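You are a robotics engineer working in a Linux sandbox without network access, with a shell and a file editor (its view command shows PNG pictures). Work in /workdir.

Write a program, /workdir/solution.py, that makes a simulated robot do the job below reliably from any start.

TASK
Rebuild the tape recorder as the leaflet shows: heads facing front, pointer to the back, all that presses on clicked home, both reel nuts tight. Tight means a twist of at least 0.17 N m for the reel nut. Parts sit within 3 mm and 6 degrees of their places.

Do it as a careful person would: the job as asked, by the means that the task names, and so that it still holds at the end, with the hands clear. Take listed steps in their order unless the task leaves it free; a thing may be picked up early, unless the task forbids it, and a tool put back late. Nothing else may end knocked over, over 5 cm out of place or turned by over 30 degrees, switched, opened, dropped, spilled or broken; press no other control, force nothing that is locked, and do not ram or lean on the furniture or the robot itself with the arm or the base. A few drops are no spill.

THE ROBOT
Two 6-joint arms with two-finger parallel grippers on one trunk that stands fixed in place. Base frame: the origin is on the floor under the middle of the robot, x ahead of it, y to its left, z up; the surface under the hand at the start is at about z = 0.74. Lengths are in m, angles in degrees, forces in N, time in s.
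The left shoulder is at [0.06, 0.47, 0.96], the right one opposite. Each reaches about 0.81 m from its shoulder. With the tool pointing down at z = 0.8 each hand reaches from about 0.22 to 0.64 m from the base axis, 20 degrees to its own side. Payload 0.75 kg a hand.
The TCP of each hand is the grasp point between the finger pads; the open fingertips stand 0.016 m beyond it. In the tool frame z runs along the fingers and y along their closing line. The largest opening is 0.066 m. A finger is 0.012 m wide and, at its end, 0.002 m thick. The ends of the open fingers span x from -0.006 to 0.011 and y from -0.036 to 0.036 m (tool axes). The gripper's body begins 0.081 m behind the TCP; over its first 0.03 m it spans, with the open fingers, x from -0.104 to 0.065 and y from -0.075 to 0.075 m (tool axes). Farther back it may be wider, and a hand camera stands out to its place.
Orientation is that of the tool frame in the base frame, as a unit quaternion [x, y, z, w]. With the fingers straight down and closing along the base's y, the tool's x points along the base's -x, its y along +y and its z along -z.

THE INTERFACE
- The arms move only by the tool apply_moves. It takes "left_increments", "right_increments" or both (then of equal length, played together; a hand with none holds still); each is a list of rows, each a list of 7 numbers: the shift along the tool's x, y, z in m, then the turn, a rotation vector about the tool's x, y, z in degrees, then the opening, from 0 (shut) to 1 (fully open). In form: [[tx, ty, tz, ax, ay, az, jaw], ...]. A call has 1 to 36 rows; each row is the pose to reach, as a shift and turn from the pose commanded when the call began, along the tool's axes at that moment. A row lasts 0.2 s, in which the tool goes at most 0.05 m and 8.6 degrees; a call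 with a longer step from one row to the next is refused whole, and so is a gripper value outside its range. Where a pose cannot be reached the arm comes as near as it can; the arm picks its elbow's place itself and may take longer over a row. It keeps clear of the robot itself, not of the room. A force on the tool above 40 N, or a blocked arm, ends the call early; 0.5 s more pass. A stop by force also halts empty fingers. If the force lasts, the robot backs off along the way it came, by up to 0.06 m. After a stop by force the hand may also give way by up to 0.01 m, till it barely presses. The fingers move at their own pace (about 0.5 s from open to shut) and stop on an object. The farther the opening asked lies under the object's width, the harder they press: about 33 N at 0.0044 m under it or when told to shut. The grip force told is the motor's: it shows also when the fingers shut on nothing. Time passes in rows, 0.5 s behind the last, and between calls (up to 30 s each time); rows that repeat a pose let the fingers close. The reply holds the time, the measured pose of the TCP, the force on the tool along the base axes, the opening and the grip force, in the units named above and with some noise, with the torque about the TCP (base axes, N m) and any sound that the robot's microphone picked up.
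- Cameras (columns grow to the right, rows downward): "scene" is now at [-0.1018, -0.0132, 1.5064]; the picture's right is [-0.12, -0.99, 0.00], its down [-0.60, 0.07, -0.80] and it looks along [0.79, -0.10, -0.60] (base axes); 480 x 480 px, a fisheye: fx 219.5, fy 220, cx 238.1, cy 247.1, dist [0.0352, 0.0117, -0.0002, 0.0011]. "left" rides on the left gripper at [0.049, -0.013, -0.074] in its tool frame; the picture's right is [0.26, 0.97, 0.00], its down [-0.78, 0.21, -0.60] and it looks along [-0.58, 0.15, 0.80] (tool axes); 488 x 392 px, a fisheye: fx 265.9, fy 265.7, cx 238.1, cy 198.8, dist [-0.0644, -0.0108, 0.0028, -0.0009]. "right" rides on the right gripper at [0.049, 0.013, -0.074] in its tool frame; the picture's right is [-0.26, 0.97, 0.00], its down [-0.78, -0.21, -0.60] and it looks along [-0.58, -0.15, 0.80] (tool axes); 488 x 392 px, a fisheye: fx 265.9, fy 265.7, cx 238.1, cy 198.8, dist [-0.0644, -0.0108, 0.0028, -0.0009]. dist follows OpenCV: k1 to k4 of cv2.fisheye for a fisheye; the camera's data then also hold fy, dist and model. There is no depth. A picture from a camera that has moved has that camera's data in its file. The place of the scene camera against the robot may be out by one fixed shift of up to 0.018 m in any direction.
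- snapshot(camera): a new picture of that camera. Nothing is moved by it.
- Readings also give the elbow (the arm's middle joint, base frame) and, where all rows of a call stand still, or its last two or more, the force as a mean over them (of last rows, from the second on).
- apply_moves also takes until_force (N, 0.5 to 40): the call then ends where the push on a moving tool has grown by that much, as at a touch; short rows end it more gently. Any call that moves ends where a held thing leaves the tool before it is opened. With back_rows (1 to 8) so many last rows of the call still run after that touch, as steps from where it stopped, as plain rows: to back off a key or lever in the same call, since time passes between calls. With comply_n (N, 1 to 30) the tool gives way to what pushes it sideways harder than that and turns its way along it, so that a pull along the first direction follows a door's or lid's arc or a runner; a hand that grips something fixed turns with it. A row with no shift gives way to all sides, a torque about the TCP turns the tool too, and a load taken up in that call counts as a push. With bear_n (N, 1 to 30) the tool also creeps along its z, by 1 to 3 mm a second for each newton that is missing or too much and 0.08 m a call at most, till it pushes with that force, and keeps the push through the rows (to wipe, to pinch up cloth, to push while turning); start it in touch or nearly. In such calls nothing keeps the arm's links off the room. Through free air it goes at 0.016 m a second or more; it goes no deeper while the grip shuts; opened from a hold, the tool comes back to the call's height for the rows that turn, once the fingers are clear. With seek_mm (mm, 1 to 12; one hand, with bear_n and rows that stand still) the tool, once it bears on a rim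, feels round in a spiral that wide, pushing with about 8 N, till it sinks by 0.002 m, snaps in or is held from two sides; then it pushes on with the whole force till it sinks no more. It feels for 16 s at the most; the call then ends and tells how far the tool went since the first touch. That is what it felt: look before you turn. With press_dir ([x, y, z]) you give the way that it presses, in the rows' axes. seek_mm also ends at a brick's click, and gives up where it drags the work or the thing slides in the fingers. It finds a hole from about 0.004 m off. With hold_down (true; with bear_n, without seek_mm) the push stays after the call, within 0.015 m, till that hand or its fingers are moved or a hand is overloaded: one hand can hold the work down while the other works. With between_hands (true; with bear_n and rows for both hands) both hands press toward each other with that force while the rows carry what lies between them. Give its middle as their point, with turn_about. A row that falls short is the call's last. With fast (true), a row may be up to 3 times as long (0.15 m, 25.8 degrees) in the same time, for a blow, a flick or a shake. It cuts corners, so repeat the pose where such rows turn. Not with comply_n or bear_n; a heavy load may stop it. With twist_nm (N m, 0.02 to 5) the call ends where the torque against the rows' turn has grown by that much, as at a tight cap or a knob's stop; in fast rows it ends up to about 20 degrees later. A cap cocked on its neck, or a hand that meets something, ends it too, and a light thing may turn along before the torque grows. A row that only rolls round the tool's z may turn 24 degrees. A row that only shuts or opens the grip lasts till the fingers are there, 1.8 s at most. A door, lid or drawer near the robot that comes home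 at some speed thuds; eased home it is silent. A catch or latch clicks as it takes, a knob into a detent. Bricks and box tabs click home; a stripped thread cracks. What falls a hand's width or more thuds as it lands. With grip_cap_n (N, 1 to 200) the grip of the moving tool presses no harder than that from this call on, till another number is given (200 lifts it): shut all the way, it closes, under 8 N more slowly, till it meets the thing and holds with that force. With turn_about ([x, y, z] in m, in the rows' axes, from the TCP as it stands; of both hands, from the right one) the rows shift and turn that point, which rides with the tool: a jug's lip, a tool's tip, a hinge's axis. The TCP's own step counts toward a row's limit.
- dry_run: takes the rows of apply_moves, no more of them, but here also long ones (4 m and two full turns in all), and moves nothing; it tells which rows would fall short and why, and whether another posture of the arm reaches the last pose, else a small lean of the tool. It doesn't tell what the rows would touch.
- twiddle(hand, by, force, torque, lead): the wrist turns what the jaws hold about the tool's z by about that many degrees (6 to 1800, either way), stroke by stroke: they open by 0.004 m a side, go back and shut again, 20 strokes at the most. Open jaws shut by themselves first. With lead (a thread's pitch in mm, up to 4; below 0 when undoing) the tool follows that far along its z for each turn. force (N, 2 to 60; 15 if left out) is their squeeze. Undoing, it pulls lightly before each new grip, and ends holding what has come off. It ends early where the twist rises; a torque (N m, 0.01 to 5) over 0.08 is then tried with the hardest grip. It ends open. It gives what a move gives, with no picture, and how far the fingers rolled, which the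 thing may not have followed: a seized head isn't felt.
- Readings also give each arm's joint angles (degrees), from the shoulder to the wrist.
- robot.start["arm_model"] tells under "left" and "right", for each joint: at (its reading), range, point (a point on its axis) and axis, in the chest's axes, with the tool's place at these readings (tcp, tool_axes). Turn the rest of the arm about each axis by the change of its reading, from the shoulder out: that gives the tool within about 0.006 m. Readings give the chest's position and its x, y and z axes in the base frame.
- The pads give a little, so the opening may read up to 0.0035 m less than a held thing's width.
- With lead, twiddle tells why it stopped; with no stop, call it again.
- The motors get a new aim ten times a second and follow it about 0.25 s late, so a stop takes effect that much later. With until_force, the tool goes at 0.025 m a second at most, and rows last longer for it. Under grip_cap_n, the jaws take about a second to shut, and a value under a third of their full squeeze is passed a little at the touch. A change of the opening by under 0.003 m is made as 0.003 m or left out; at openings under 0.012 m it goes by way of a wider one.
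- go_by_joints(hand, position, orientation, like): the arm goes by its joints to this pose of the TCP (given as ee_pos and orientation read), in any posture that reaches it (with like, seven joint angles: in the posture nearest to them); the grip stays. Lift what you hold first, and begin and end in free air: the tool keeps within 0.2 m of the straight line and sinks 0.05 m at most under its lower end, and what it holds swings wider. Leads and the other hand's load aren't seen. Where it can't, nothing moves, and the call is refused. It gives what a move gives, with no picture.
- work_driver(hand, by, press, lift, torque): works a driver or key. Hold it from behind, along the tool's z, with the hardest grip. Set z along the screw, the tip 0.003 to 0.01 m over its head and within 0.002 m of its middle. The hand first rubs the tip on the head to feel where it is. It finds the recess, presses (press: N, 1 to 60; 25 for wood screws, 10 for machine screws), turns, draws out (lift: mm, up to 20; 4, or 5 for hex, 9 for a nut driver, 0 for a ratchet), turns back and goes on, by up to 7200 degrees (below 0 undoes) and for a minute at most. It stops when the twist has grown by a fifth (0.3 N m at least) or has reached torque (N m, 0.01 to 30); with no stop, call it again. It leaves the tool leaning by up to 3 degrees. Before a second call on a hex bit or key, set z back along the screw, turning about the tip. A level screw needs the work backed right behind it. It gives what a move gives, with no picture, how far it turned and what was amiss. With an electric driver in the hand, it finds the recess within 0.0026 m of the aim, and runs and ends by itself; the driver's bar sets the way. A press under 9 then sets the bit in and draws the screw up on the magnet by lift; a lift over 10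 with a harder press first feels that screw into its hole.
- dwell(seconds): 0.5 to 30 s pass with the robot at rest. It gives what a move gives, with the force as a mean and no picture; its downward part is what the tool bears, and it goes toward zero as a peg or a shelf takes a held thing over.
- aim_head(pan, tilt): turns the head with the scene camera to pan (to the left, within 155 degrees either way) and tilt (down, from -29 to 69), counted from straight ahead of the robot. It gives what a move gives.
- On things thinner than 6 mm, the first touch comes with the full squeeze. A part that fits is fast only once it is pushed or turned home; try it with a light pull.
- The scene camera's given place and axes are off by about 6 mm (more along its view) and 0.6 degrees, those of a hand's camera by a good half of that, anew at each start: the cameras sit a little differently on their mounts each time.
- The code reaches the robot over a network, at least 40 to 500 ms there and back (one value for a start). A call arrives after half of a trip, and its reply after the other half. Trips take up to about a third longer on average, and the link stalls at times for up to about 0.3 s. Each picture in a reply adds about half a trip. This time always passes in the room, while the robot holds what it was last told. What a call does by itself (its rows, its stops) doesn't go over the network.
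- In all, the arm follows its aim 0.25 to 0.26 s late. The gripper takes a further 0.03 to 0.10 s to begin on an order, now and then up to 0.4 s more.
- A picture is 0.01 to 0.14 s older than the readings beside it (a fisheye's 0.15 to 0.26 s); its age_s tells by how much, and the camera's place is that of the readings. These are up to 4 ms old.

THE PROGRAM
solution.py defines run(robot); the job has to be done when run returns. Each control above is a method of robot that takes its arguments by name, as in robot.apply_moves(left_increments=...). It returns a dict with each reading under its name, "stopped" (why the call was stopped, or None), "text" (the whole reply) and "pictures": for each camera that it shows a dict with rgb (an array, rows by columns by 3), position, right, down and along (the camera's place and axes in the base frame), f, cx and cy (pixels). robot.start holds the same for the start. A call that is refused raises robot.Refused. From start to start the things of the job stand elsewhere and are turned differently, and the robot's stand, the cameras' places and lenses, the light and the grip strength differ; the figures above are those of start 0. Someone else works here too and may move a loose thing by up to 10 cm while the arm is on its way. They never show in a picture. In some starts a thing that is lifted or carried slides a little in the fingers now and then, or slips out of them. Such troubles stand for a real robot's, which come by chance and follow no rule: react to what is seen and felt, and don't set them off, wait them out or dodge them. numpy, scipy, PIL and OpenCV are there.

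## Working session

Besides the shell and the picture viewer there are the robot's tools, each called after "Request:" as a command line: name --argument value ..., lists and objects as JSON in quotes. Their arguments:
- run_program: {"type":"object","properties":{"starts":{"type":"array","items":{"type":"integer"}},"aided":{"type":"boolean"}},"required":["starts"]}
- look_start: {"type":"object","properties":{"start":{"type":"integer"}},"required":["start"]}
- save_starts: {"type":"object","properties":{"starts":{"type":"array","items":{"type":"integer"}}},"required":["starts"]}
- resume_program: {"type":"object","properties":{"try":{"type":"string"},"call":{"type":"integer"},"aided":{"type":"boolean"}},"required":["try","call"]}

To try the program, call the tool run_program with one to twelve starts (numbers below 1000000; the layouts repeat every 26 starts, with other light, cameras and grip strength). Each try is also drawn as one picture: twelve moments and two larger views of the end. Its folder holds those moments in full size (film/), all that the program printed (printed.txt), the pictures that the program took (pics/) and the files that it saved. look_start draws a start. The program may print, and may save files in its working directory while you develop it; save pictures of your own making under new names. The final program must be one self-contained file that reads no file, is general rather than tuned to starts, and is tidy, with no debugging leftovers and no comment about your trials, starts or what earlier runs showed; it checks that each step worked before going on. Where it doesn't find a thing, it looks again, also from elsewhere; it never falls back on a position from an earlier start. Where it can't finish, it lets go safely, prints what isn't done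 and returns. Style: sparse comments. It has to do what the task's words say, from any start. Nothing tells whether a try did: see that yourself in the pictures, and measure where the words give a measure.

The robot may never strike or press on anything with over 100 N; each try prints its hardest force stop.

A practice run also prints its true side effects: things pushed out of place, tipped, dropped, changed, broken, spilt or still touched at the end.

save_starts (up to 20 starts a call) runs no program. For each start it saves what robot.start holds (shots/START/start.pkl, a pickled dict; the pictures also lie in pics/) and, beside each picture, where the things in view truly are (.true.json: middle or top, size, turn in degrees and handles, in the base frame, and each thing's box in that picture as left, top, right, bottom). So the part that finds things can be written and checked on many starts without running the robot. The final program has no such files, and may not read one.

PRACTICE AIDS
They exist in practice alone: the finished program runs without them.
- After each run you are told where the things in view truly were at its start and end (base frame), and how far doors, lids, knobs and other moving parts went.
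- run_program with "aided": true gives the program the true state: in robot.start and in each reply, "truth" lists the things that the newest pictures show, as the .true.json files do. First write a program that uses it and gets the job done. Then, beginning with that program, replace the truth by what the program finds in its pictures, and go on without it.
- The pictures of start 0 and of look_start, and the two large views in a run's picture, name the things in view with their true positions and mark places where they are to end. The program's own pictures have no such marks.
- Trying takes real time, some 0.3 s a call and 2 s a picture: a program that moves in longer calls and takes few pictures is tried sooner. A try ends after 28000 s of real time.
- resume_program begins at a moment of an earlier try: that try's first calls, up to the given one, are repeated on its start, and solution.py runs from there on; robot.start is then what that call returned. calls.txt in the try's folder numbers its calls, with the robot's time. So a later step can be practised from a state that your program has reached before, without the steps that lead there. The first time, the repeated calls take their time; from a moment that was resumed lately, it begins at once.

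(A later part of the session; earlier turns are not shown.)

View /workdir/runs/022_start375/film.png

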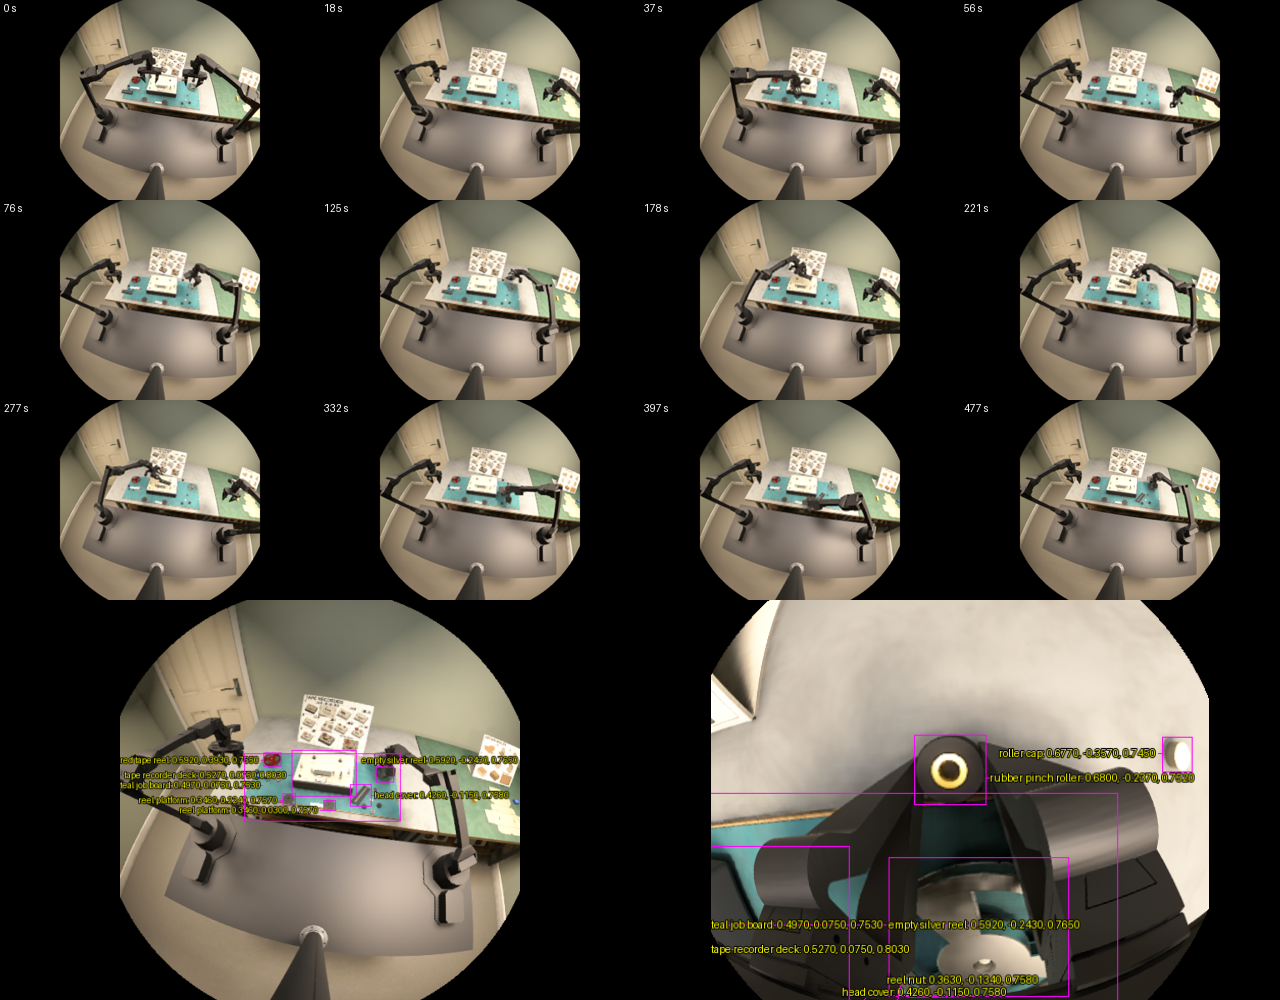

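```bash
cd /workdir && grep -v '^ *$' runs/022_start366/out.txt | cut -c1-150 | sed -n '/^64 t180/,$p' | head -50; cat src/devwork.py | head -80
```

```text
64 t180 l set down [ 0.6 -1.5  1.5] F [-13.   9.   2.] open 37.1 
===== fetch platform [ 179.7 -173.1   -5.4] True
69 t188 l travel miss [ 1.1  1.6  2.1 -0.  -0.5 -0.1] F [ 16. -10.  -1.] open 65.9 
70 look l sup 0.87 corr [ 0.3 -0.2 -0.5  0.1  0.   0. ]
71 t194 l travel miss [ 1.7  1.6  0.  -0.  -0.1  0.1] F [ 6. -2.  0.] open 65.9 
72 t198 r travel miss [-0.8  1.7  0.8  0.1 -0.1  0.3] F [-10.  -7.   1.] open 65.9 
73 look r sup 0.78 corr [ 0.8 -2.1 -0.6 -0.2 -0.  -0.3]
74 t214 r travel miss [-0.   0.5  0.2 -0.3 -0.2  0. ] F [ 3.  2. -4.] open 65.9 
75 look r sup 0.82 corr [-0.  -0.2 -0.5  0.   0.   0.1]
76 t220 r travel miss [-0.7 -0.9 -0.3  0.2  0.1  0.1] F [6. 1. 1.] open 65.9 
77 t225 l travel miss [-2.7 -0.7 -0.6  0.1  0.1 -0.1] F [-13.   8.  -1.] open 65.9 
78 look l sup 0.84 corr [-0.3  0.5 -0.2 -0.   0.   0. ]
      found 33427 lead 33427 cover at [ 10.7 -20.   75.6] yaw -1 tilt 0 TRUE off [-0.2 -0.  -1. ] yaw 179 tilt 0
79 t232 l travel miss [ 2.1 -0.4  2.5  0.1 -0.1 -0. ] F [ 2. -0.  2.] open 65.9 
80 look l sup 0.87 corr [ 0.1 -0.5  0.3  0.  -0.  -0. ]
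81 t238 l travel miss [ 0.1 -0.9 -1.2 -0.3  0.1  0.2] F [ 7. -2.  1.] open 65.9 
82 t243 r travel miss [ 1.2  0.1 -0.5 -0.  -0.3 -0.2] F [-8. -6.  1.] open 65.9 
83 look r sup 0.80 corr [-0.3  0.   0.6  0.  -0.  -0.1]
84 t258 r travel miss [ 0.  -0.8 -0.1 -0.3  0.   0.1] F [ 2.  1. -4.] open 65.9 
85 look r sup 0.82 corr [ 0.5 -0.3 -0.4 -0.   0.   0. ]
86 t263 r travel miss [ 0.1  0.9 -1.9  0.1  0.4  0. ] F [5. 1. 1.] open 65.9 
87 t268 l travel miss [-3.5 -0.3 -1.1  0.5  0.1 -0.1] F [-15.   9.  -1.] open 65.9 
88 look l sup 0.84 corr [-0.   0.5 -0.2 -0.  -0.   0. ]
      found 26066 lead 26066 cover at [ 10.7 -20.   75.6] yaw -1 tilt 0 TRUE off [-0.2 -0.  -1. ] yaw 179 tilt 0
89 t276 l travel miss [ 2.   0.8  0.1 -0.4  0.   0. ] F [ 3. -1.  3.] open 65.9 
90 look l sup 0.87 corr [ 0.4 -0.2  0.3  0.  -0.  -0. ]
91 t282 l travel miss [ 1.5 -1.7 -1.1 -0.   0.1  0. ] F [ 7. -3.  1.] open 65.9 
92 t287 r travel miss [ 0.8 -2.1  1.1 -0.1 -0.3 -0. ] F [-12.  -7.   1.] open 65.9 
93 look r sup 0.81 corr [-0.3  0.3  0.5  0.  -0.1 -0. ]
94 t303 r travel miss [-1.4  0.6  0.1 -0.2 -0.2 -0.1] F [ 2.  0. -5.] open 65.9 
95 look r sup 0.74 corr [ 0.8  0.4 -0.6 -0.1  0.2  0.1]
96 t308 r travel miss [-1.2  1.1  1.8  0.2  0.3  0.2] F [6. 2. 1.] open 65.9 
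97 t313 l travel miss [-0.8  3.  -2.   0.2  0.2 -0.1] F [-14.   9.  -1.] open 65.9 
98 look l sup 0.84 corr [-0.4  0.1 -0.2 -0.   0.   0. ]
99 t320 l travel miss [-2.3 -0.5 -0.8 -0.4 -0.3  0.2] F [ 6. -2.  1.] open 65.9 
100 t325 r travel miss [ 0.7 -0.3 -1.   0.3  0.1  0. ] F [-6. -5. -0.] open 65.9 
101 look r sup 0.77 corr [ 0.4  0.6  1.3  0.3 -0.3 -0. ]
102 t328 r travel miss [-0.5 -0.4  1.  -0.6  0.3 -0.1] F [ 2.  2. -4.] open 65.9 
103 look r sup 0.84 corr [ 0.4  0.2 -0.4  0.   0.1  0. ]
104 t363 r travel miss [-0.1  1.8 -1.9  0.  -0.  -0.3] F [6. 0. 1.] open 65.9 
105 t367 l travel miss [-3.1 -2.8 -0.6  0.2  0.5 -0.1] F [-14.   9.  -3.] open 65.9 
106 look l sup 0.86 corr [ 1.6  0.2  1.1 -0.1  0.3 -0.1]
107 t370 l travel miss [ 2.5  1.9 -0.  -0.1 -0.2  0.2] F [ 5. -3. -2.] open 65.9 
108 look l sup 0.87 corr [ 0.4 -0.6 -0.4 -0.1  0.1  0. ]
109 t400 l travel miss [ 1.   0.4  1.9  0.3 -0.1  0.1] F [ 7. -1.  1.] open 65.9 
110 t406 r travel miss [ 1.7  0.   4.6  0.1 -0.3  0.2] F [-15.  -7.   1.] open 65.9 
111 look r sup 0.89 corr [-2.7 -0.9  0.7 -0.3 -0.3 -0.1]
112 t413 r travel miss [-1.5 -0.1 -3.7 -0.2  0.1  0.3] F [13.  6. -3.] open 65.9 
113 look r sup 0.79 corr [ 2.4  0.6  0.7  0.   0.3 -0. ]
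114 t440 r travel miss [-0.8 -0.7  0.4  0.3  0.   0.1] F [7. 1. 0.] open 65.9 

NAMES = {'black head': 'erase', 'red head': 'record', 'blue head': 'play', 'cover': 'cover', 'pinch roller': 'pinch', 'guide roller': 'guide',
         'cap': 'cap', 'knob': 'knob', 'platform': 'platform', 'red reel': 'red tape', 'silver reel': 'silver', 'nut': 'nut'}

def start_number():
    import os
    return int(os.getcwd().split('start')[-1])

def mode():
    return start_number() // 26

def true_origin():
    import os, pickle
    if not hasattr(true_origin, 'O'):
        b = -CELL.arms[0].base[:3, :3].T @ CELL.arms[0].base[:3, 3]
        b = inv(CELL.arms[0].stand(CELL.arms[0].errors))[:3, 3] / 2 + inv(CELL.arms[1].stand(CELL.arms[1].errors))[:3, 3] / 2
        return np.array([0.4765 if b[0] < .5 else 0.5265, round(b[1] / .025) * .025, 0.7513])

def tell(arm, label=''):
    r = arm.reply
    tail = r['text'].split('head pan, tilt')[1].split('\n', 1)[1:]
    tail = ' '.join(tail).replace('\n', ' / ')
    print(DEV.n, 't%.0f' % r['t'], arm.name[0], label, 'F', arm.force.round(), 'open %.1f' % (arm.opening / MM), tail and '| ' + tail)

def tell_part(label, kind, T):
    P = POINTS[kind]
    c = apply(T, (P.min(0) + P.max(0)) / 2)
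    line = '      %s %s at %s yaw %.0f tilt %.0f' % (label, kind, c / MM, np.arctan2(T[1, 0], T[0, 0]) / DEG, angle(T[:3, 2], Z) / DEG)
    things = [t for t in DEV.truth or [] if NAMES[kind] in t['name']]
    if things:
        t = min(things, key=lambda t: np.linalg.norm(np.array(t['centre']) - true_origin() - c))
        line += ' TRUE off %s yaw %.0f tilt %.0f' % ((np.array(t['centre']) - true_origin() - c) / MM, wrap((t['yaw'] + 90) * DEG) / DEG, t['tilt'])
    print(line)

def tell_refit(hold, fits):
    R = hold.arm.tool[:3, :3]
    def local(T):
        M = pose(MIDDLES[hold.part.kind]); d = gap(hold.T @ M, T @ M); return np.r_[d[:3] @ R, d[3:] @ R] / U6
    print('      refit', ' / '.join('%.2f %s' % (s, local(T)) for s, T in fits))

def tell_stock(cell, kept, found):
    for p in cell.loose:
        if p not in kept: print('      gone', p.kind, p.middle / MM)
    for p in found: tell_part('found %.0f lead %.0f' % (p.evidence, p.lead), p.kind, p.T)

def noted_view(cell, arm, view, before, hold):
    print(DEV.n, 'look', arm.name[0], 'sup %.2f' % view.support, 'corr', gap(before, view.T) / U6)
    DEV.note('view', {'label': hold.part.kind if hold else ''}, dict(T=view.T, tool=arm.tool, mount=arm.mount, q=arm.q, opening=arm.opening, support=view.support,
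             held=hold and (hold.part.kind, hold.T), parts=[(p.kind, p.T) for p in cell.loose + cell.fitted], leaflet=cell.backdrop[0][1]))


def after_mount(cell, arm, part):
    if DEV.truth and part.kind in HEADS + ('knob',):
        arm = [a for a in cell.arms if not a.parked][0]
        cell.look(arm); tell_part('after', part.kind, part.T)
    tell(arm, 'MOUNTED %s clicked %s' % (part.kind, arm.clicked))
```

```bash
cd /workdir && cat src/detect.py
```

```text
# ---------------------------------------------------------------- finding the parts

def tones(rgb):
    r, g, b = np.moveaxis(np.log(rgb + 10), -1, 0)
    return np.stack([(r + g + b) / 3, r - g, b - (r + g) / 2], -1).astype(np.float32)


# A coat is a paint on a level, a sloping or an upright face.
TONES = (tones(PAINTS[:, None, :3]) - np.outer([0, 0.35, 0.68], X)).reshape(-1, 3).astype(np.float32)
SPREADS = (PAINTS[:, None, [3, 4, 4]] + np.outer([0, 0.4, 1], [0.06, 0.07, 0.04])).reshape(-1, 3).astype(np.float32)
GROUND = (3 * TEAL, 3 * STONE, 3 * CREAM)
STRANGE = 0.5


def coats(eye, rays, placed):
    depth, steep, paint, owner = (a.reshape(rays.shape[:2]) for a in cast(eye, rays.reshape(-1, 3), placed))
    return depth, 3 * paint + np.digitize(steep, (0.2, 0.65)), owner


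def surprise(miss, spread):
    return np.minimum(0.5 * ((miss / spread) ** 2).sum(-1) + np.log(spread).sum(-1), STRANGE)


def smooth_ground(tone, inside):
    """The tone of a plain surface without what lies on it."""
    small, inside = tone[::3, ::3], inside[::3, ::3]
    guess = np.median(small[inside], 0) + 0 * small
    for width, spread in ((16, (0.3, 0.07, 0.07)), (8, (0.22, 0.06, 0.05)), (4, (0.15, 0.05, 0.04)), (3, (0.1, 0.04, 0.03))):
        w = (inside * np.exp(-(((small - guess) / spread) ** 2).sum(-1) ** 2 / 8)).astype(np.float32)
        total = cv2.GaussianBlur(w, (0, 0), width)[..., None]
        guess = (cv2.GaussianBlur(small * w[..., None], (0, 0), width) + 0.02 * guess) / (total + 0.02)
    return cv2.resize(guess.astype(np.float32), None, fx=3, fy=3)[:tone.shape[0], :tone.shape[1]]


def square(n):
    return np.ones((n, n), np.uint8)


class Sight:
    """A located view, compared pixel by pixel with the bare bench."""

    def __init__(self, view, others, upset=()):
        self.view, self.eye, self.upset = view, view.T[:3, 3], upset
        h, w = view.image.shape[:2]
        uv = np.stack(np.meshgrid(np.arange(w), np.arange(h)), -1)
        rays = view.rays(uv).astype(np.float32)
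        depth, coat, owner = coats(self.eye, rays, [(BENCH, np.eye(4))] + others + view.carried())
        self.depth, self.drop = depth.astype(np.float32), (depth * rays[..., 2]).astype(np.float16)
        self.known = cv2.erode(((owner == 0) & view.inside(uv, 4)).astype(np.uint8), square(5)) > 0
        self.tone = tones(view.image)
        self.glare = np.clip((view.image.max(-1, keepdims=True) - 232) / 16, 0, 1).astype(np.float16)
        plain = self.known & np.isin(coat, GROUND)
        self.tone -= np.median((self.tone - TONES[coat])[plain], 0) if plain.any() else 0
        mean, spread = TONES[coat], SPREADS[coat]
        grain = ndimage.gaussian_gradient_magnitude(self.tone[..., 0], 0.8)
        rough = np.zeros((h, w), np.float32)
        for k in GROUND:
            inside = self.known & (coat == k)
            if inside[::3, ::3].sum() > 30:
                mean[inside], spread[inside] = smooth_ground(self.tone, inside)[inside], (0.08, 0.035, 0.03)
                core = cv2.erode(inside.astype(np.uint8), square(9)) > 0
                rough[core] = np.clip(grain[core] / (0.008 + 1.2 * np.median(grain[inside])) - 1.5, 0, 4)
        share = cv2.GaussianBlur(plain[::3, ::3].astype(np.float32), (0, 0), 4) + 0.01
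        light = cv2.GaussianBlur((plain * (mean - TONES[coat])[..., 0])[::3, ::3], (0, 0), 4) / share
        light = 0.8 * cv2.resize(light, None, fx=3, fy=3)[:h, :w]
        self.tone[..., 0] -= light
        mean[..., 0] -= light * plain
        rim = cv2.dilate((coat // 3 == WOOD).astype(np.uint8), square(7)) | cv2.morphologyEx(
            (coat == 3 * TEAL).astype(np.uint8), cv2.MORPH_GRADIENT, square(5)) & cv2.dilate((coat == 3 * STONE).astype(np.uint8), square(5))
        spread = cv2.dilate(spread, square(3))
        miss = np.minimum(self.tone - cv2.erode(mean, square(5)), 0) + np.maximum(self.tone - cv2.dilate(mean, square(5)), 0)
        miss[..., 0] *= np.where(miss[..., 0] < 0, np.clip(spread[..., 0] / 0.3, 0.55, 1), 1)
        self.bare = np.minimum(surprise(miss, spread) + rough, STRANGE)
        self.bare[rim > 0] = np.minimum(self.bare, surprise(self.tone - TONES[3 * WOOD + 1], SPREADS[3 * WOOD + 1]))[rim > 0]
        self.odd = self.known & (np.isin(coat, GROUND) | (coat // 3 == WHITE)) & (self.bare > np.where(plain, -4, -1))

    def window(self, p, radius):
        """The rows and columns round a point."""
        u, v = self.view.project(p)
        r = 1.15 * radius / np.linalg.norm(p - self.eye) * self.view.f[0] + 1
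        return np.s_[max(0, int(v - r)):max(0, int(v + r + 2)), max(0, int(u - r)):max(0, int(u + r + 2))]

    def rays(self, window):
        rows, columns = (np.arange(n)[s] for n, s in zip(self.depth.shape, window))
        return self.view.rays(np.stack(np.meshgrid(columns, rows), -1))

    def coat(self, kind, T, window, hidden=True):
        """The coat that a part would show at each pixel, below 0 where none."""
        depth, coat, _ = coats(self.eye, self.rays(window), [(SHAPES[kind], T)])
        return np.where(depth < self.depth[window] + 0.002, coat, -1) if hidden else coat

    def gain(self, coat, window, light=0.0, trust=1.0):
        """How much better than the bare bench these coats explain each pixel."""
        miss = (self.tone[window] - TONES[coat] - X * light) * (1 - self.glare[window] * np.float32([0.3, 0.7, 0.7]))
        g = self.bare[window] - surprise(miss, SPREADS[coat] * [trust, 1, 1])
        return np.where(self.known[window] & (coat >= 0), np.maximum(g, -5), 0).astype(np.float32)

    def worth(self, kind, T):
        """The evidence for a part, summed over its square millimetres."""
        middle = apply(T, MIDDLES[kind])
        window = self.window(middle, RADII[kind])
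        coat = self.coat(kind, T, window)
        if not (coat >= 0).any():
            return 0.0
        light = np.clip(np.median((self.tone[window] - TONES[coat])[coat >= 0, 0]), -0.45, 0.45)
        return self.gain(coat, window, light, 0.8).sum() * self.pixel(middle) ** 2

    def pixel(self, p):
        return np.linalg.norm(p - self.eye) / self.view.f[0] / MM

    def shows(self, p, radius=0.008):
        """The share of the surroundings of a point that is in plain sight."""
        if not self.view.inside(self.view.project(p), 6):
            return 0.0
        window = self.window(p, radius)
        return float((self.known[window] & (self.depth[window] > np.linalg.norm(p - self.eye) - 0.03)).mean())

    def explain(self, kind, T):
        """Leave out the pixels of a part that has been found."""
        if self.view.inside(self.view.project(apply(T, MIDDLES[kind])), -60):
            window = self.window(apply(T, MIDDLES[kind]), RADII[kind] + 0.008)
            if self.odd[window].size:
                shown = (coats(self.eye, self.rays(window), [(BULKS[kind], T)])[2] >= 0).astype(np.uint8)
                self.known[window] &= shown == 0
                self.odd[window] &= cv2.dilate(shown, square(9)) == 0

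    def seeds(self):
        """The middles and areas (mm2) of the patches that nothing explains."""
        odd = self.odd.astype(np.uint8)
        odd = cv2.morphologyEx(cv2.morphologyEx(odd, cv2.MORPH_CLOSE, square(5)), cv2.MORPH_OPEN, square(5))
        _, labels, stats, middles = cv2.connectedComponentsWithStats(odd)
        found = []
        for k in range(1, len(stats)):
            ray = self.view.rays(middles[k])
            level = self.eye[2] + float(np.median(self.drop[(labels == k) & (self.depth < 2)]))
            p = self.eye + ray * (level + 0.006 - self.eye[2]) / ray[2]
            found.append((p, stats[k, 4] * self.pixel(p) ** 2))
        return found


FLOOR = Relief([(BENCH, np.eye(4))])
PLAUSIBLE, CLEAR_LEAD = 450, 200
# A large shape finds more to agree with by chance.
HANDICAPS = {kind: 0.8 * max((r / MM) ** 2 - 200, 0) for kind, r in RADII.items()}
SYMMETRIC = ('pinch roller', 'guide roller')
SPINS = {'knob': (12, 360), 'cover': (12, 180), **dict.fromkeys(HEADS, (12, 360)), **dict.fromkeys(REELS, (4, 120))}


def floor_near(p, radius):
    """The heights of the bench round a point."""
    return FLOOR.height(p + np.vstack([ring(0, 0, r, 0, 12) for r in (0, radius / 2, radius)]), 0)


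def outward(p):
    """The heading down from the mat's edge that is nearest to a point, and the distance to that edge."""
    d = np.array([MAT[0] - p[0] / MM, p[0] / MM - MAT[1], MAT[2] - p[1] / MM, p[1] / MM - MAT[3]])
    return (np.pi, 0, -np.pi / 2, np.pi / 2)[d.argmax()], d.max() * MM


def rests(kind, p, level, upset):
    """The ways in which a part may rest near p, each with the play of its tilt in degrees; more if it may have fallen."""
    n, span = SPINS.get(kind, (1, 0))
    spins = [about_z(span * DEG * i / n) for i in range(n)]
    heading, distance = outward(p)
    # A roller looks alike from both ends; one that has toppled off the mat points away from it.
    headings = [about_z(heading + a * DEG) for a in (range(-75, 90, 30) if kind in SYMMETRIC else range(0, 360, 30))]
    if 0 < level < 20:
        return [(R, 5 if kind in HEADS else 0.5) for R in spins] if kind in HEADS + REELS else []
    if kind in HEADS:
        sides = [turn(X * a * np.pi / 2) for a in (1, -1, 2)] + [about_y(a * np.pi / 2) for a in (1, -1)]
        return [(H @ R, 1) for H in headings for R in sides]
    found = [(R, 0.5) for R in spins]
    if kind in ('cap', 'knob', 'nut', 'platform'):
        found.append((about_y(np.pi), 0.5))
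    if RADII[kind] < 0.03:
        found += [(H @ about_y(np.pi / 2), 3) for H in headings]
    if level < 0 and distance < RADII[kind] + 0.005:
        tilts = (28, 40) if RADII[kind] < 0.02 else (14, 22) if kind == 'platform' else (8, 15)
        found += [(turn(about_z(heading)[:, 1] * a * DEG) @ R, 8) for a in tilts for R in spins[::2]]
    if upset and RADII[kind] > 0.025:
        faces = spins[::2] + [about_y(np.pi)] * (kind == 'platform')
        found += [(turn(about_z(h * DEG)[:, 1] * a * DEG) @ R, 8) for h in range(0, 360, 45) for a in (25, 45, 65) for R in faces]
    return found


def resting(kind, R, level, eye, ray):
    """The pose on a level that has the part's middle on the ray."""
    low = 0 if kind in HEADS and 0 < level < 20 else (POINTS[kind] @ R[2]).min()
    if kind == 'knob' and abs(R[2, 2]) < 0.1:
        low += 0.0031
    middle = R @ MIDDLES[kind]
    return pose(eye + ray * (level * MM - low + middle[2] - eye[2]) / ray[2] - middle, R)


def guesses(sight, seed, kind):
    """For each level and way of resting, the best pose of a part near the seed, with its worth and its play."""
    ray, found = unit(seed - sight.eye), {}
    for level in (TABLE, 0, RACK, DECK):
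        p = sight.eye + ray * (level * MM + 0.006 - sight.eye[2]) / ray[2]
        if np.abs(floor_near(p, 0.016) / MM - level).min() > 1 or not sight.shows(p):
            continue
        inner, outer = sight.window(p, RADII[kind] + 0.002), sight.window(p, 1.7 * RADII[kind] + 0.004)
        if sight.odd[outer].sum() * sight.pixel(p) ** 2 < 0.15 * (RADII[kind] / MM) ** 2:
            continue
        corner = np.array([outer[1].start - inner[1].start, outer[0].start - inner[0].start])
        gains = {}
        for way, (R, play) in enumerate(rests(kind, seed, level, kind in sight.upset)):
            coat, total = sight.coat(kind, resting(kind, R, level, sight.eye, ray), inner, False), 0
            for k in np.unique(coat[coat >= 0]):
                if k not in gains:
                    gains[k] = sight.gain(k, outer)
                total = total + cv2.matchTemplate(gains[k], (coat == k).astype(np.float32), cv2.TM_CCORR)
            if gains and np.ndim(total):
                _, worth, _, shift = cv2.minMaxLoc(total)
                T = resting(kind, R, level, sight.eye, sight.view.rays(sight.view.project(p) + corner + shift))
                if np.abs(floor_near(apply(T, MIDDLES[kind]), 0.006 + (play > 4) * RADII[kind]) / MM - level).min() < 1:
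                    found[level, way] = worth * sight.pixel(p) ** 2 - HANDICAPS[kind], T, play
    return found


def fit_part(views, kind, T, stiffness, others, reach=7, keen=False, home=None):
    """The pose that lays a part's edges on the pictures, and those edges."""
    centred = pose(MIDDLES[kind])
    home, T = (T if home is None else home) @ centred, T @ centred
    while True:
        edges = [Edges(v, [(SHAPES[kind], T @ inv(centred))], others + v.carried(), reach, 2.0, keen) for v in views]
        d, _ = best_nudge(edges, T[:3, 3], stiffness, gap(T, home), reach * np.array([0.5, 0.35, 0.25]))
        for e in edges:
            e.offset = e.offset - (e.slopes(T[:3, 3]) @ d)[:, None]
        T = nudged(T, d)
        if reach <= 3:
            return T @ inv(centred), edges
        reach = max(3, int(reach * 0.65))


DRAWS = np.random.default_rng(0).normal(size=(4000, 6)) * np.linspace(0, 3, 4000)[:, None]


def pointer_turn(view, T):
    """How far the knob's pointer is seen turned from where the pose T has it; zero if it isn't seen."""
    turns = np.linspace(-24, 24, 97) * DEG
    a, aside, across, along = np.meshgrid(turns, np.linspace(-2.5, 2.5, 41), [-1.35, -0.45, 0.45, 1.35],
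                                          np.linspace(-3.8, 3.8, 16), indexing='ij')
    flat = 6 + (along + 1j * (aside + across)) * np.exp(1j * a)
    uv = view.project(apply(T, np.stack([flat.real, flat.imag, 17.4 + 0 * a], -1) * MM))
    light = np.log(view.sample(uv.reshape(len(turns), -1, 2)).mean(-1) + 10).reshape(a.shape)
    ridge = (light.mean(-1) @ [-0.5, 0.5, 0.5, -0.5]).max(1)
    if ridge.max() < 0.22 or unit(view.T[:3, 3] - T[:3, 3]) @ T[:3, 2] < 0.4:
        return 0.0
    return np.average(turns, weights=np.maximum(ridge - 0.9 * ridge.max(), 0))


def track(view, kind, T, stiffness, others):
    """The pose of a part that is thought to be near T, and the share of its edges that the view bears out."""
    middle, reach = pose(MIDDLES[kind]), 22
    edges = Edges(view, [(SHAPES[kind], T)], others + view.carried(), reach, 2.0, True)
    if edges.weight.sum() < 5:
        return T, 0.0
    nudges = DRAWS @ np.linalg.cholesky(np.linalg.inv(stiffness)).T
    near = np.pad(ndimage.grey_dilation(edges.strength, structure=[[-0.75, -0.2, 0, -0.2, -0.75]]), ((0, 0), (1, 1)))
    moved = np.clip(nudges @ edges.slopes((T @ middle)[:3, 3]).T + reach + 1.5, 0, 2 * reach + 2).astype(int)
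    shares = near[np.arange(len(near)), moved] @ edges.weight / edges.weight.sum()
    unlikely = 0.06 * np.log1p((DRAWS ** 2).sum(1) / 6)
    fits = []
    for _ in range(3):
        k = (shares - unlikely).argmax()
        shares[np.abs(moved - moved[k]).mean(1) < 2] = 0
        guess = nudged(T @ middle, nudges[k]) @ inv(middle)
        found, (e,) = fit_part([view], kind, guess, stiffness, others, 4, True, T)
        d = gap(T @ middle, found @ middle)
        share = e.support() / max(e.weight.sum(), 8)
        fits.append((share - 0.06 * np.log1p(d @ stiffness @ d / 6), found, share))
    _, found, share = max(fits, key=lambda f: f[0])
    return found @ pose(R=about_z(pointer_turn(view, found) if kind == 'knob' else 0)), share


def wrong_end(sight, T):
    """Whether the sight shows a cap's hole at its closed end, or none at its open end."""
    below = (sight.eye - T[:3, 3]) @ T[:3, 2] < 0
    end = shifted(T, 0 if below else 2 * MIDDLES['cap'][2] * T[:3, 2])
    if abs(unit(sight.eye - end[:3, 3]) @ T[:3, 2]) < 0.55 or sight.pixel(end[:3, 3]) > 0.9 or sight.shows(end[:3, 3], 0.004) < 0.9:
        return False
    rings = apply(end, np.stack([ring(0, 0, r, 0, 12) for r in (0.8, 2, 4.3, 5.2)]) * MM)
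    light = np.log(sight.view.sample(sight.view.project(rings)).mean(-1) + 10)
    return below != (np.median(light[2:].max(0) - light[:2].min(0)) > 0.08)


def wrong_face(sight, T):
    """Whether the sight shows a lying platform bright on its felt side, or dark on its bare one."""
    uv = sight.view.project(apply(T, ring(0, 0, 14, 6, 24) * MM))
    light = np.median(ndimage.map_coordinates(sight.tone[..., 0], uv.T[::-1], order=0, mode='nearest'))
    return light > 5.0 if T[2, 2] > 0.9 else T[2, 2] < -0.9 and light < 4.7


def weigh(sights, kind, T, play):
    """Fit a guess to all the sights; gives its evidence and its pose."""
    stiffness = spring((3, 3, 0.2 + 0.2 * play), (play, play, 10))
    views, guess, bench = [s.view for s in sights], T, [(BENCH, np.eye(4))]
    if RADII[kind] > 0.04:
        T, _ = fit_part(views, kind, T, stiffness / 4, bench, 18)
    T, edges = fit_part(views, kind, fit_part(views, kind, T, stiffness, bench)[0], stiffness, bench, 4, True, T)
    lines = [(e.support(0.8) - 0.3 * e.weight.sum()) * 3 * s.pixel(T[:3, 3]) for e, s in zip(edges, sights)]
    evidence = np.mean([s.worth(kind, T) for s in sights]) + 35 * np.mean(lines) - HANDICAPS[kind] - 300 * (T[2, 3] > DECK * MM - 0.005)
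    # Shadows and stains have no sharp outline.
    share = sum(e.support(0.8) for e in edges) / (sum(e.weight.sum() for e in edges) + 1e-9)
    upended = {'cap': wrong_end, 'platform': wrong_face}.get(kind)
    credit = np.clip((share - 0.22) / 0.1, 0, 1) * 0.8 ** (sum(upended(s, T) for s in sights) if upended else 0)
    middle, R = apply(T, MIDDLES[kind]), T[:3, :3]
    skin = (POINTS[kind] - MIDDLES[kind]) * np.linspace([0, 0, 1], 1, 12)[:, None]
    rise, tipped = middle[2] - apply(guess, MIDDLES[kind])[2], angle(R @ guess[2, :3], Z)
    if play > 6:
        under = skin @ R.T + middle
        sunk = (FLOOR.height(under, 0).clip(max=0) - under[..., 2]).max()
        middle[2] += sunk if sunk > -0.004 or RADII[kind] < 0.025 else 0
        evidence, flaws = evidence - 200, [angle(R[:, 2], Z) < 0.5 * angle(guess[:3, 2], Z)]
    else:
        if play < 4:
            R, middle[2] = turn(np.cross(R @ guess[2, :3], Z)) @ R, middle[2] - rise
        core = (1 - 0.003 / RADII[kind]) * skin @ R.T + middle
        flaws = [abs(rise) > 0.004, tipped > (4 + 2 * play) * DEG, (FLOOR.height(core, 0).clip(max=0) > core[..., 2] + 0.003).any()]
    evidence = min(evidence, evidence * credit * 0.75 ** sum(flaws))
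    STAT[evidence] = [(e.support(0.8), e.weight.sum(), s.worth(kind, T), s.pixel(T[:3, 3])) for e, s in zip(edges, sights)]  #D
    return evidence, pose(middle - R @ MIDDLES[kind], R)


STAT = {}  #D


def identify(sights, seed, kinds):
    """For each kind that may lie at the seed, its best poses with their evidence."""
    rough = {}
    for kind in kinds:
        each = [guesses(sight, seed, kind) for sight in sights[:2]]
        ways = [[g[way] for g in each if way in g] for way in sorted(set().union(*each))]
        rough[kind] = sorted(((np.mean([g[0] for g in way]), *max(way, key=lambda g: g[0])[1:]) for way in ways), key=lambda g: -g[0])
    top = max([g[0][0] for g in rough.values() if g], default=0)
    found = []
    for kind, options in rough.items():
        tried = []
        for worth, T, play in options:
            if worth < max(0.6 * top - 600, 0.7 * options[0][0] - 400, -400) or len(tried) > 15:
                break
            alike = sum(angle(T[:3, 2], B[:3, 2]) < 0.2 and abs(T[2, 3] - B[2, 3]) < 0.004 for B in tried)
            if kind in HEADS + REELS + ('cover',) or alike < 1 + (kind == 'knob'):
                tried.append(T)
                found.append((*weigh(sights, kind, T, play), kind))
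    evidence, T, kind = max(found, key=lambda f: f[0], default=(0, None, None))
    if evidence > 3 * PLAUSIBLE and RADII[kind] > 0.025:
        # A large part that has been dropped may lie propped up on one side.
        middle = pose(MIDDLES[kind])
        for a in range(0, 360, 60):
            propped = nudged(T @ middle, np.r_[0, 0, 0.005, about_z(a * DEG)[:, 0] * 15 * DEG]) @ inv(middle)
            found.append((*weigh(sights, kind, propped, 8), kind))
    return sorted(found, key=lambda f: -f[0])


def best_sights(sights, p, n=4):
    """The sights that show a point best, from different directions."""
    merit = np.array([s.shows(p) ** 2 / s.pixel(p) ** 2 for s in sights])
    rays, chosen = unit(p - np.array([s.eye for s in sights])), []
    while len(chosen) < n and merit.max() > (0.3 if chosen else 0.1):
        chosen.append(sights[merit.argmax()])
        merit = merit * (1 - np.exp(-((rays - rays[merit.argmax()]) ** 2).sum(1) / 0.05))
    return chosen


class Part:
    """A loose thing: what it may be, and what it is taken for."""

    def __init__(self, options):
        self.options, self.inspected = options, False
        self.evidence, self.T, self.kind = options[0]

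    @property
    def tilt(self):
        return angle(self.T[:3, 2], Z)

    @property
    def lead(self):
        """By how much its evidence beats that of any other kind or way of lying."""
        def differs(T, kind):
            alike = np.diag(self.T[:3, :3].T @ T[:3, :3])
            return kind != self.kind or (abs(alike[2]) if kind in SYMMETRIC else alike[2]) < 0.93 or (kind in HEADS and alike[0] < 0.9)
        return self.evidence - max([w for w, T, kind in self.options if differs(T, kind)], default=0)

    @property
    def middle(self):
        return apply(self.T, MIDDLES[self.kind])

    @property
    def level(self):
        return np.abs(self.T[2, :3]).max() > 0.9995

    def put(self, T):
        self.T, self.options = T, [(self.evidence, T, self.kind)]


def within(part, p, height=0.02):
    p = apply(inv(part.T), p)
    return any((s.normals[:-2] @ p < s.offsets[:-2] + 0.004).all() and abs(p[2] - s.middle[2]) < height for s in BULKS[part.kind])


def overlap(a, b):
    """Whether the middle of one part lies within the other."""
    return within(a, b.middle) or within(b, a.middle)


def examine(sights, p, kinds):
    """Identify what lies at p, and again from its middle if that is elsewhere."""
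    options, seeds = [], []
    while sights and len(seeds) < 3 and all(np.linalg.norm(p - seed) > 0.005 for seed in seeds):
        seeds.append(p)
        options = sorted(options + identify(sights, p, kinds), key=lambda o: -o[0])
        p = Part(options).middle if options and options[0][0] > 0 else p
    return [o for o in options if overlap(Part(options), Part([o]))]


def find_parts(sights, wanted, known, hints, admits):
    """The wanted parts that the sights show beside the known ones, at the hints or at any other admitted place."""
    for sight in sights:
        for part in known:
            sight.explain(part.kind, part.T)
    found, tried, hints, seeds = [], [], list(hints), None
    missing = Counter(wanted) - Counter(part.kind for part in known)
    while hints or missing and (not known or Counter(wanted) - Counter(part.kind for part in known + found)):
        if not hints and seeds is None:
            seeds = sorted(((area ** 0.3 / s.pixel(p) * s.shows(p), *p) for s in sights for p, area in s.seeds()
                            if area > 45 and s.pixel(p) < 1.4 and p[0] < 0.26 and admits(p)), reverse=True)
        kinds = sorted(set(wanted if hints else missing))
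        fresh = hints or [np.array(p) for merit, *p in seeds if merit > 1 and all(np.linalg.norm(p - q) > 0.012 for q in tried)]
        if not fresh:
            break
        p = fresh.pop(0)
        options = examine(best_sights(sights, p), p, kinds)
        part = options and Part(options)
        if part and part.evidence > PLAUSIBLE and admits(part.middle) and not any(overlap(part, other) for other in known + found):
            found.append(part)
            seeds = None
            for s in sights:
                s.explain(part.kind, part.T)
        else:
            tried.append(p)
    return found


def sort_out(parts, wanted):
    """Share the wanted kinds out among the parts; gives those that got one."""
    worth = np.array([[max([w for w, _, k in part.options if k == kind], default=0) / part.options[0][0] ** 0.5
                       for kind in wanted] for part in parts]).reshape(len(parts), len(wanted))
    chosen = []
    for i, j in zip(*optimize.linear_sum_assignment(-np.maximum(worth, 0))):
        if worth[i, j] > 5:
            parts[i].evidence, parts[i].T, parts[i].kind = next(o for o in parts[i].options if o[2] == wanted[j])
            chosen.append(parts[i])
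    return chosen


def find_leaflet(views):
    """The pose of the leaflet, by its bright border against what lies behind."""
    t = np.linspace(0.03, 0.97, 32)[:, None]
    rim = np.vstack([a + (b - a) * t for a, b in zip(SHEET, np.roll(SHEET, -1, 0))])
    inward = np.repeat(unit(np.roll(SHEET, -2, 0) - np.roll(SHEET, -1, 0)), len(t), 0)
    maps = []
    for view in views:
        h, w = view.image.shape[:2]
        uv = np.stack(np.meshgrid(np.arange(0, w, 4), np.arange(0, h, 4)), -1)
        owner = coats(view.T[:3, 3], view.rays(uv), [(BENCH[:2], np.eye(4))] + view.carried())[2]
        hidden = cv2.resize(cv2.dilate((owner >= 0).astype(np.uint8), square(3)), (w, h)) > 0
        maps.append(np.where(hidden, np.nan, cv2.GaussianBlur(tones(view.image)[..., 0], (0, 0), 1)))
    best = np.array([0.24, 0, 0])
    for span, n, width in (((0.08, 0.08, 0.32), (17, 17, 17), 0.008), ((0.01, 0.01, 0.04), (9, 9, 9), 0.004)):
        grid = np.stack(np.meshgrid(*[np.linspace(-s, s, k) for s, k in zip(span, n)]), -1).reshape(-1, 3) + best
        frames = np.array([pose([x, y, TABLE * MM], about_z(a)) for x, y, a in grid])
        points = np.stack([rim + inward * width, rim - inward * width]) @ np.swapaxes(frames[:, None, :3, :3], -1, -2)
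        score = 0
        for view, light in zip(views, maps):
            uv = view.project(points + frames[:, None, None, :3, 3])
            seen = view.inside(uv)
            u, v = np.moveaxis((uv * seen[..., None]).round().astype(int), -1, 0)
            value = np.where(seen, light[v, u], np.nan)
            score = score + np.nansum(np.clip(value[:, 0] - value[:, 1], -0.15, 0.2), 1)
        best = grid[score.argmax()]
    return frames[score.argmax()]
```

```bash
cd /workdir && cat src/plan.py; cat lib.py
```

```text
# ---------------------------------------------------------------- room for the hand

PAD = np.array([4.3, 0, 13.5]) * MM
DOWN = np.diag([-1.0, 1, -1])


def facing(heading, lean=0.0):
    """Tool axes: fingers down, leaning forward along the heading, the camera behind them."""
    return about_z(heading) @ about_y(-lean) @ DOWN


def hull_points(a, b, step):
    """Points on the skin between two rectangles (z, x0, x1, y0, y1), in mm."""
    points = []
    for t in np.linspace(0, 1, int(abs(a[0] - b[0]) / step) + 2):
        z, x0, x1, y0, y1 = np.array(a) + (np.array(b) - a) * t
        x, y = np.meshgrid(np.linspace(x0, x1, int((x1 - x0) / step) + 2), np.linspace(y0, y1, int((y1 - y0) / step) + 2))
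        skin = np.ones(x.shape, bool)
        skin[1:-1, 1:-1] = t == 0
        points.append(np.c_[x[skin], y[skin], np.full(skin.sum(), z)])
    return np.vstack(points) * MM


TIP_POINTS = hull_points((16, -0.6, 9.2, 0, 1.7), (0, -6.5, 12.3, 1.6, 8.8), 3.5)
SHANK_POINTS = np.vstack([hull_points((-4, -8, 13, 2, 10.6), (-38, -20.3, 19.7, 5.4, 25.7), 6),
                          hull_points((-40, -21, 28, 6, 27), (-70, -28, 28, 7, 28), 9)])
BODY_POINTS = np.vstack([hull_points((-70, 43, 65, -26, 26), (-92, 43, 65, -26, 26), 9),
                         hull_points((-75, -26, 20, -75, 75), (-102, -26, 20, -75, 75), 12),
                         hull_points((-97, -105, -30, -23, 23), (-135, -105, -30, -23, 23), 12),
                         hull_points((-135, -40, 40, -35, 35), (-230, -40, 40, -35, 35), 24)])


def both_sides(points, opening):
    points = points + [0, opening / 2, 0]
    return np.vstack([points, points * [1, -1, 1]])


class Relief:
    """The height of all that stands on the table, per millimetre, widened by three margins."""

    corner, size = np.array([-0.42, -0.64]), (800, 1280)

    def __init__(self, placed):
        z = np.full(self.size, TABLE * MM, np.float32)
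        for p in sorted((apply(T, s.points) for solids, T in placed for s in solids), key=lambda p: p[:, 2].max()):
            cells = ((p[:, :2] - self.corner) / MM).round().astype(np.int32)[:, ::-1]
            cv2.fillConvexPoly(z, cv2.convexHull(np.ascontiguousarray(cells)), float(p[:, 2].max()))
        self.maps = [cv2.dilate(z, cv2.getStructuringElement(cv2.MORPH_ELLIPSE, (k, k))) for k in (3, 9)]
        self.maps.append(cv2.dilate(z, np.ones((25, 25), np.uint8)))

    def height(self, points, margin):
        i = np.clip(((points[..., :2] - self.corner) / MM + 0.5).astype(int), 0, np.array(self.size) - 1)
        return self.maps[margin][i[..., 0], i[..., 1]]

    def room(self, tools, points, margin):
        """For each tool pose, the least height of these tool points over the relief."""
        if tools.ndim == 3 and len(tools) > 200:
            return np.concatenate([self.room(half, points, margin) for half in np.array_split(tools, 2)])
        p = points @ np.swapaxes(tools[..., :3, :3], -1, -2) + tools[..., None, :3, 3]
        return (p[..., 2] - self.height(p, margin)).min(-1)


def posture_cost(arm, tools):
    """What it costs the arm to stand at these poses; infinite where it can't, or can't rise from them."""
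    q = arm.joints(tools)
    above = tools.copy()
    above[..., 2, 3] += 0.04
    free = np.minimum(q - JOINT_LOW, JOINT_HIGH - q) / DEG
    cost = np.clip(1 - free / [15, 16, 24, 15, 17, 12], 0, 1) ** 2 @ [1, 1.5, 2.2, 1, 1.3, 0.8] + 0.1 * q[..., 3] ** 2 + 0.03 * q[..., 5] ** 2
    return np.where((free > 0).all(-1) & arm.reaches(above, 3 * DEG), cost, np.inf)


def room_cost(relief, tools, opening):
    """What it costs to have the hand at these poses for lack of room; infinite where it would hit something."""
    tips, shanks = both_sides(TIP_POINTS, opening), both_sides(SHANK_POINTS, opening)
    cost = np.where(relief.room(tools, tips, 0) > -0.0003, 0.0, np.inf)
    for points, margin, least, ample, price in (
            (shanks, 0, 0.001, 0.001, 0), (BODY_POINTS, 0, 0.003, 0.016, 0.6), (BODY_POINTS, 1, -1, 0.008, 2.5),
            (np.vstack([tips, shanks]), 1, -1, 0, 0.6), (BODY_POINTS, 2, -1, 0.008, 0.6)):
        live = np.isfinite(cost)
        room = relief.room(tools[live], points, margin)
        cost[live] += np.where(room < least, np.inf, price * np.clip((ample - room) / 0.008, 0, 1))
    return cost


def paced(path, tools, step):
    """Joint readings at even steps along a path, easing in and out."""
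    length = np.maximum(np.linalg.norm(np.diff(tools[:, :3, 3], axis=0), axis=1) / step,
                        np.abs(np.diff(path, axis=0)).max(1) / (6.5 * DEG))
    s = np.r_[0, np.cumsum(length + 1e-6)]
    speed = np.minimum(1, 0.35 * np.minimum(np.arange(1, int(s[-1]) + 5), np.arange(int(s[-1]) + 4, 0, -1)))
    at = np.cumsum(speed) * s[-1] / speed.sum()
    return np.stack([np.interp(at, s, path[:, j]) for j in range(6)], 1)


def route(arm, goal, relief, outline, step, margin=0.014):
    """Joint readings to the goal: straight up, over all that is in the way, and straight down."""
    def rise(T):
        lift = np.clip(margin - relief.room(T, outline, 2), 0, 0.12)
        tools = np.array([shifted(T, Z * h) for h in np.linspace(0, lift, int(lift / 0.005) + 1)])
        return arm.joints(tools[:max(1, np.cumprod(arm.reaches(tools, 8 * DEG)).sum())])
    up, down = rise(arm.place(arm.q)), rise(nudged(goal, -arm.drift))
    if np.isnan(down).any():
        raise Trouble('the %s hand cannot reach its goal' % arm.name)
    up[0] = arm.q
    n = int(np.abs(down[-1] - up[-1]).max() / DEG) + 2
    cruise = np.linspace(up[-1], down[-1], n)
    way = np.cumsum(np.linalg.norm(np.diff([arm.place(q)[:3, 3] for q in [cruise[0], *cruise]], axis=0), axis=1))
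    ramp, lift = 2 * np.maximum(np.abs(way - way[:, None]) - 0.02, 0), np.zeros(n)
    for _ in range(25):
        raised = cruise - np.outer(lift, np.eye(6)[1])
        short = margin - 0.004 - relief.room(np.array([arm.place(q) for q in raised]), outline, 2)
        if short.max() < 0:
            break
        lift = (lift + np.where(short > 0, np.clip(short, 0.008, 0.03), 0) - ramp).max(1)
    path = np.vstack([up, raised, down[::-1]])
    return paced(path, np.array([arm.place(q) for q in path]), step)
import re
for _f in ['geom','solids','models','arm','locate','plan','detect','grips','devtools']: exec(open(f'/workdir/src/{_f}.py').read())
from util import *
np.set_printoptions(precision=2,suppress=True,linewidth=200)
def draw(view, edge_sets, sc=2, roi=None):
    im=cv2.resize(np.clip(view.image,0,255).astype(np.uint8),None,fx=sc,fy=sc,interpolation=cv2.INTER_CUBIC)
    for e in edge_sets:
        ok=(e.strength*np.exp(-.5*e.offset**2)).max(1,initial=0)
        for p,o in zip(e.uv,ok):
            q=(p+.5)*sc-.5
            cv2.circle(im,(int(q[0]*16),int(q[1]*16)),12,(0,255,0) if o>.4 else (255,0,255),-1,cv2.LINE_AA,4)
    if roi is not None:
        x,y,r=roi; im=cv2.getRectSubPix(im,(int(2*r*sc),int(2*r*sc)),(float(x*sc),float(y*sc)))
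    return im[::-1,::-1]
def render(view, placed):
    h,w=view.image.shape[:2]
    uv=np.stack(np.meshgrid(np.arange(w),np.arange(h)),-1).reshape(-1,2)
    _,sh,p,_=cast(view.T[:3,3],view.rays(uv),placed)
    return (PAINTS[p,:3]*np.exp(-.7*sh[:,None])).reshape(h,w,3).clip(0,255).astype(np.uint8)
def views(run):
    out={};last=None
    for n,name,kw,res in load(run):
        if isinstance(res,dict) and 't' in res: last=res
        if isinstance(res,dict):
            for c,p in res.get('pictures',{}).items():
                v=View(p);v.name=c;v.read=last;v.T0=v.T.copy();v.truth=res.get('truth');v.n=n
                if c!='scene': v.tool=pose(last[c+'_ee_pos'],Rotation.from_quat(last[c+'_orientation']).as_matrix());v.open=last[c+'_opening']
                out[n if n else c]=v
    return out
def noted(run):
    """views with the notes the program made"""
    out=[];v=None;last=None
    for n,name,kw,res in load(run):
        if isinstance(res,dict) and 't' in res: last=res
        if name=='snapshot':
            c=kw['camera'];v=View(res['pictures'][c]);v.name=c;v.n=n;v.truth=res.get('truth');v.read=last;v.T0=v.T.copy()
        if name=='view':
            v.label=kw['label'];v.info=res;v.T=res['T'].copy()
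            if 'mount' in res: v.riders=[(s,inv(res['mount'])@T) for s,T in fingers(res['opening'])]
            out.append(v)
    return out
def u8(v): return np.clip(v.image,0,255).astype(np.uint8)
def crop(v,p,r,size=240,im=None,gamma=1):
    uv=v.project(np.asarray(p,float)); rp=r/np.linalg.norm(p-v.T[:3,3])*v.f[0]
    s=size/(2*rp); M=np.array([[-s,0,size/2+s*uv[0]],[0,-s,size/2+s*uv[1]]])
    out=cv2.warpAffine(u8(v) if im is None else im,M,(size,size),flags=cv2.INTER_CUBIC)
    return (255*(out/255.)**gamma).astype(np.uint8),M
LAY=pickle.load(open('/workdir/layouts.pkl','rb'))
def origin(s):
    o=LAY[s%26][0]; return np.array([0.4765 if o[0] < .5 else 0.5265, round(o[1] / .025) * .025, 0.7513])
S9=[0,1,2,3,6,8,11,12,13,14,17,19]
```

```bash
cd /workdir && cat t_reach.py | head -30; cat src/devtools.py; cat src/dev.py | head -90; python t_23.py 22 366 70 73 75 78 80 83
```

```text
import sys,glob
G={}; exec(open('/workdir/dev_build.py').read(),G); globals().update(G)
class R: pass
D=G['_Logged'].__new__(G['_Logged']); D._r=R(); G['DEV']=D; D.truth=None
np.set_printoptions(precision=1,suppress=True,linewidth=200)
def keeps(d): return sorted(glob.glob('runs/%s/keep_*.pkl'%d),key=lambda f:int(f.split('_')[-1][:-4]))
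CASES={5:('016_start161','platform',(165.5,-65,1),52.2),8:('014_start138','cap',(171.2,-55.7,-6),14.7),10:('016_start166','pinch roller',(151,-131,1),26),15:('016_start171','knob',(167,101,-2),22)}
if __name__=='__main__':
  for lay,(d,kind,p,w) in CASES.items():
    cell=D.back(keeps(d)[0]); p=np.array(p)*MM
    cell.loose=[q for q in cell.loose if np.linalg.norm(q.middle-p)>.02]
    print('LAYOUT',lay,kind,'leaflet',cell.backdrop[0][1][:3,3]/MM,np.arctan2(*cell.backdrop[0][1][1::-1,0])/DEG)
    relief=cell.relief()
    for arm in cell.arms:
        par=np.array([(h,lean,roll) for h in range(-180,180,5) for lean in range(-50,52,2) for roll in range(-30,31,6)])
        Rs=np.array([facing(h*DEG,l*DEG)@turn(X*r*DEG) for h,l,r in par])
        tools=np.tile(np.eye(4),(len(Rs),1,1)); tools[:,:3,:3]=Rs; tools[:,:3,3]=p+Z*.002-Rs@PAD
        q=arm.joints(tools); ok=((q>JOINT_LOW-np.array([0,0,6,0,0,0])*DEG)&(q<JOINT_HIGH+np.array([0,2,0,0,0,0])*DEG)).all(1)
        if not ok.any(): print(' ',arm.name,'none'); continue
        o=w*MM+.007; t=tools[ok]
        rows=np.c_[par[ok],q[ok][:,[1,2,4]]/DEG,relief.room(t,both_sides(SHANK_POINTS,o),0)/MM,relief.room(t,BODY_POINTS,0)/MM]
        print(' ',arm.name,ok.sum(),'least lean',np.degrees(np.arccos(-t[:,2,2])).min().round())
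        for roll in (0,12,24):
            r=rows[np.abs(rows[:,2])==roll]
            if len(r): print(r[np.argsort(-r[:,6:].min(1))[:2]].round(1))

np.set_printoptions(precision=1, suppress=True, linewidth=220)
U6 = np.repeat([MM, DEG], 3)

def describe(T):
    z = T[:3, 2]
    return '%s hd %d lean %+d' % ((apply(T, PAD) / MM).round().astype(int), np.arctan2(-T[0, 1], T[1, 1]) / DEG, np.arccos(np.clip(-z[2], -1, 1)) / DEG * (1 if T[2, 0] < 0 else -1))


# ---- development logging wrapper ----
import pickle as _pickle, time as _time, traceback as _tb, sys as _sys


class _TimeUp(Exception): pass


class _Logged:
    def __init__(self, robot):
        self._r = robot
        self.start = robot.start
        self.Refused = robot.Refused
        self._f = open('log.pkl', 'wb')
        self.n = 0
        self.truth = robot.start.get('truth')
        self.note('start', {}, robot.start)

    def note(self, name, kw, res):
        _pickle.dump((self.n, name, kw, res), self._f)
        self._f.flush()

    def keep(self, cell):
        st = {k: v for k, v in vars(cell).items() if k not in ('arms', 'loose', 'fitted', 'backdrop', 'hold')}
        st['arms'] = [{k: v for k, v in vars(a).items() if k != 'robot'} for a in cell.arms]
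        st['parts'] = [[vars(p) for p in l] for l in (cell.loose, cell.fitted)]
        st['leaflet'] = cell.backdrop[0][1]
        _pickle.dump(st, open('keep_%d.pkl' % self.n, 'wb'))

    def back(self, path):
        st = _pickle.load(open(path, 'rb'))
        def make(cls, d):
            o = cls.__new__(cls); vars(o).update(d); return o
        arms = [make(Arm, dict(d, robot=self)) for d in st.pop('arms')]
        loose, fitted = [[make(Part, d) for d in l] for l in st.pop('parts')]
        return make(Fitter, dict(st, arms=arms, loose=loose, fitted=fitted, hold=None, backdrop=[(LEAFLET, st['leaflet'])]))

    def __getattr__(self, name):
        def call(**kw):
            try:
                res = getattr(self._r, name)(**kw)
            except self.Refused as e:
                self.note('refused ' + name, kw, str(e))
                raise
            self.n += 1
            if isinstance(res, dict) and res.get('truth'): self.truth = res['truth']
            self.note(name, kw, res)
            if res.get('t', 0) > globals().get('T_LIMIT', 3000): raise _TimeUp()
            return res
        return call


_run = run


def run(robot):
    global DEV
    DEV = _Logged(robot)
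    out, _sys.stdout = _sys.stdout, open('out.txt', 'w', buffering=1)
    t0, c0 = _time.time(), _time.process_time()
    try:
        _run(DEV)
    except Exception:
        _tb.print_exc(file=_sys.stdout)
        print(_tb.format_exc()[-600:], file=out)
    _sys.stdout = out
    import resource
    print('real %.0f cpu %.0f calls %d rss %d' % (_time.time() - t0, _time.process_time() - c0, DEV.n, resource.getrusage(resource.RUSAGE_SELF).ru_maxrss / 1024))
```

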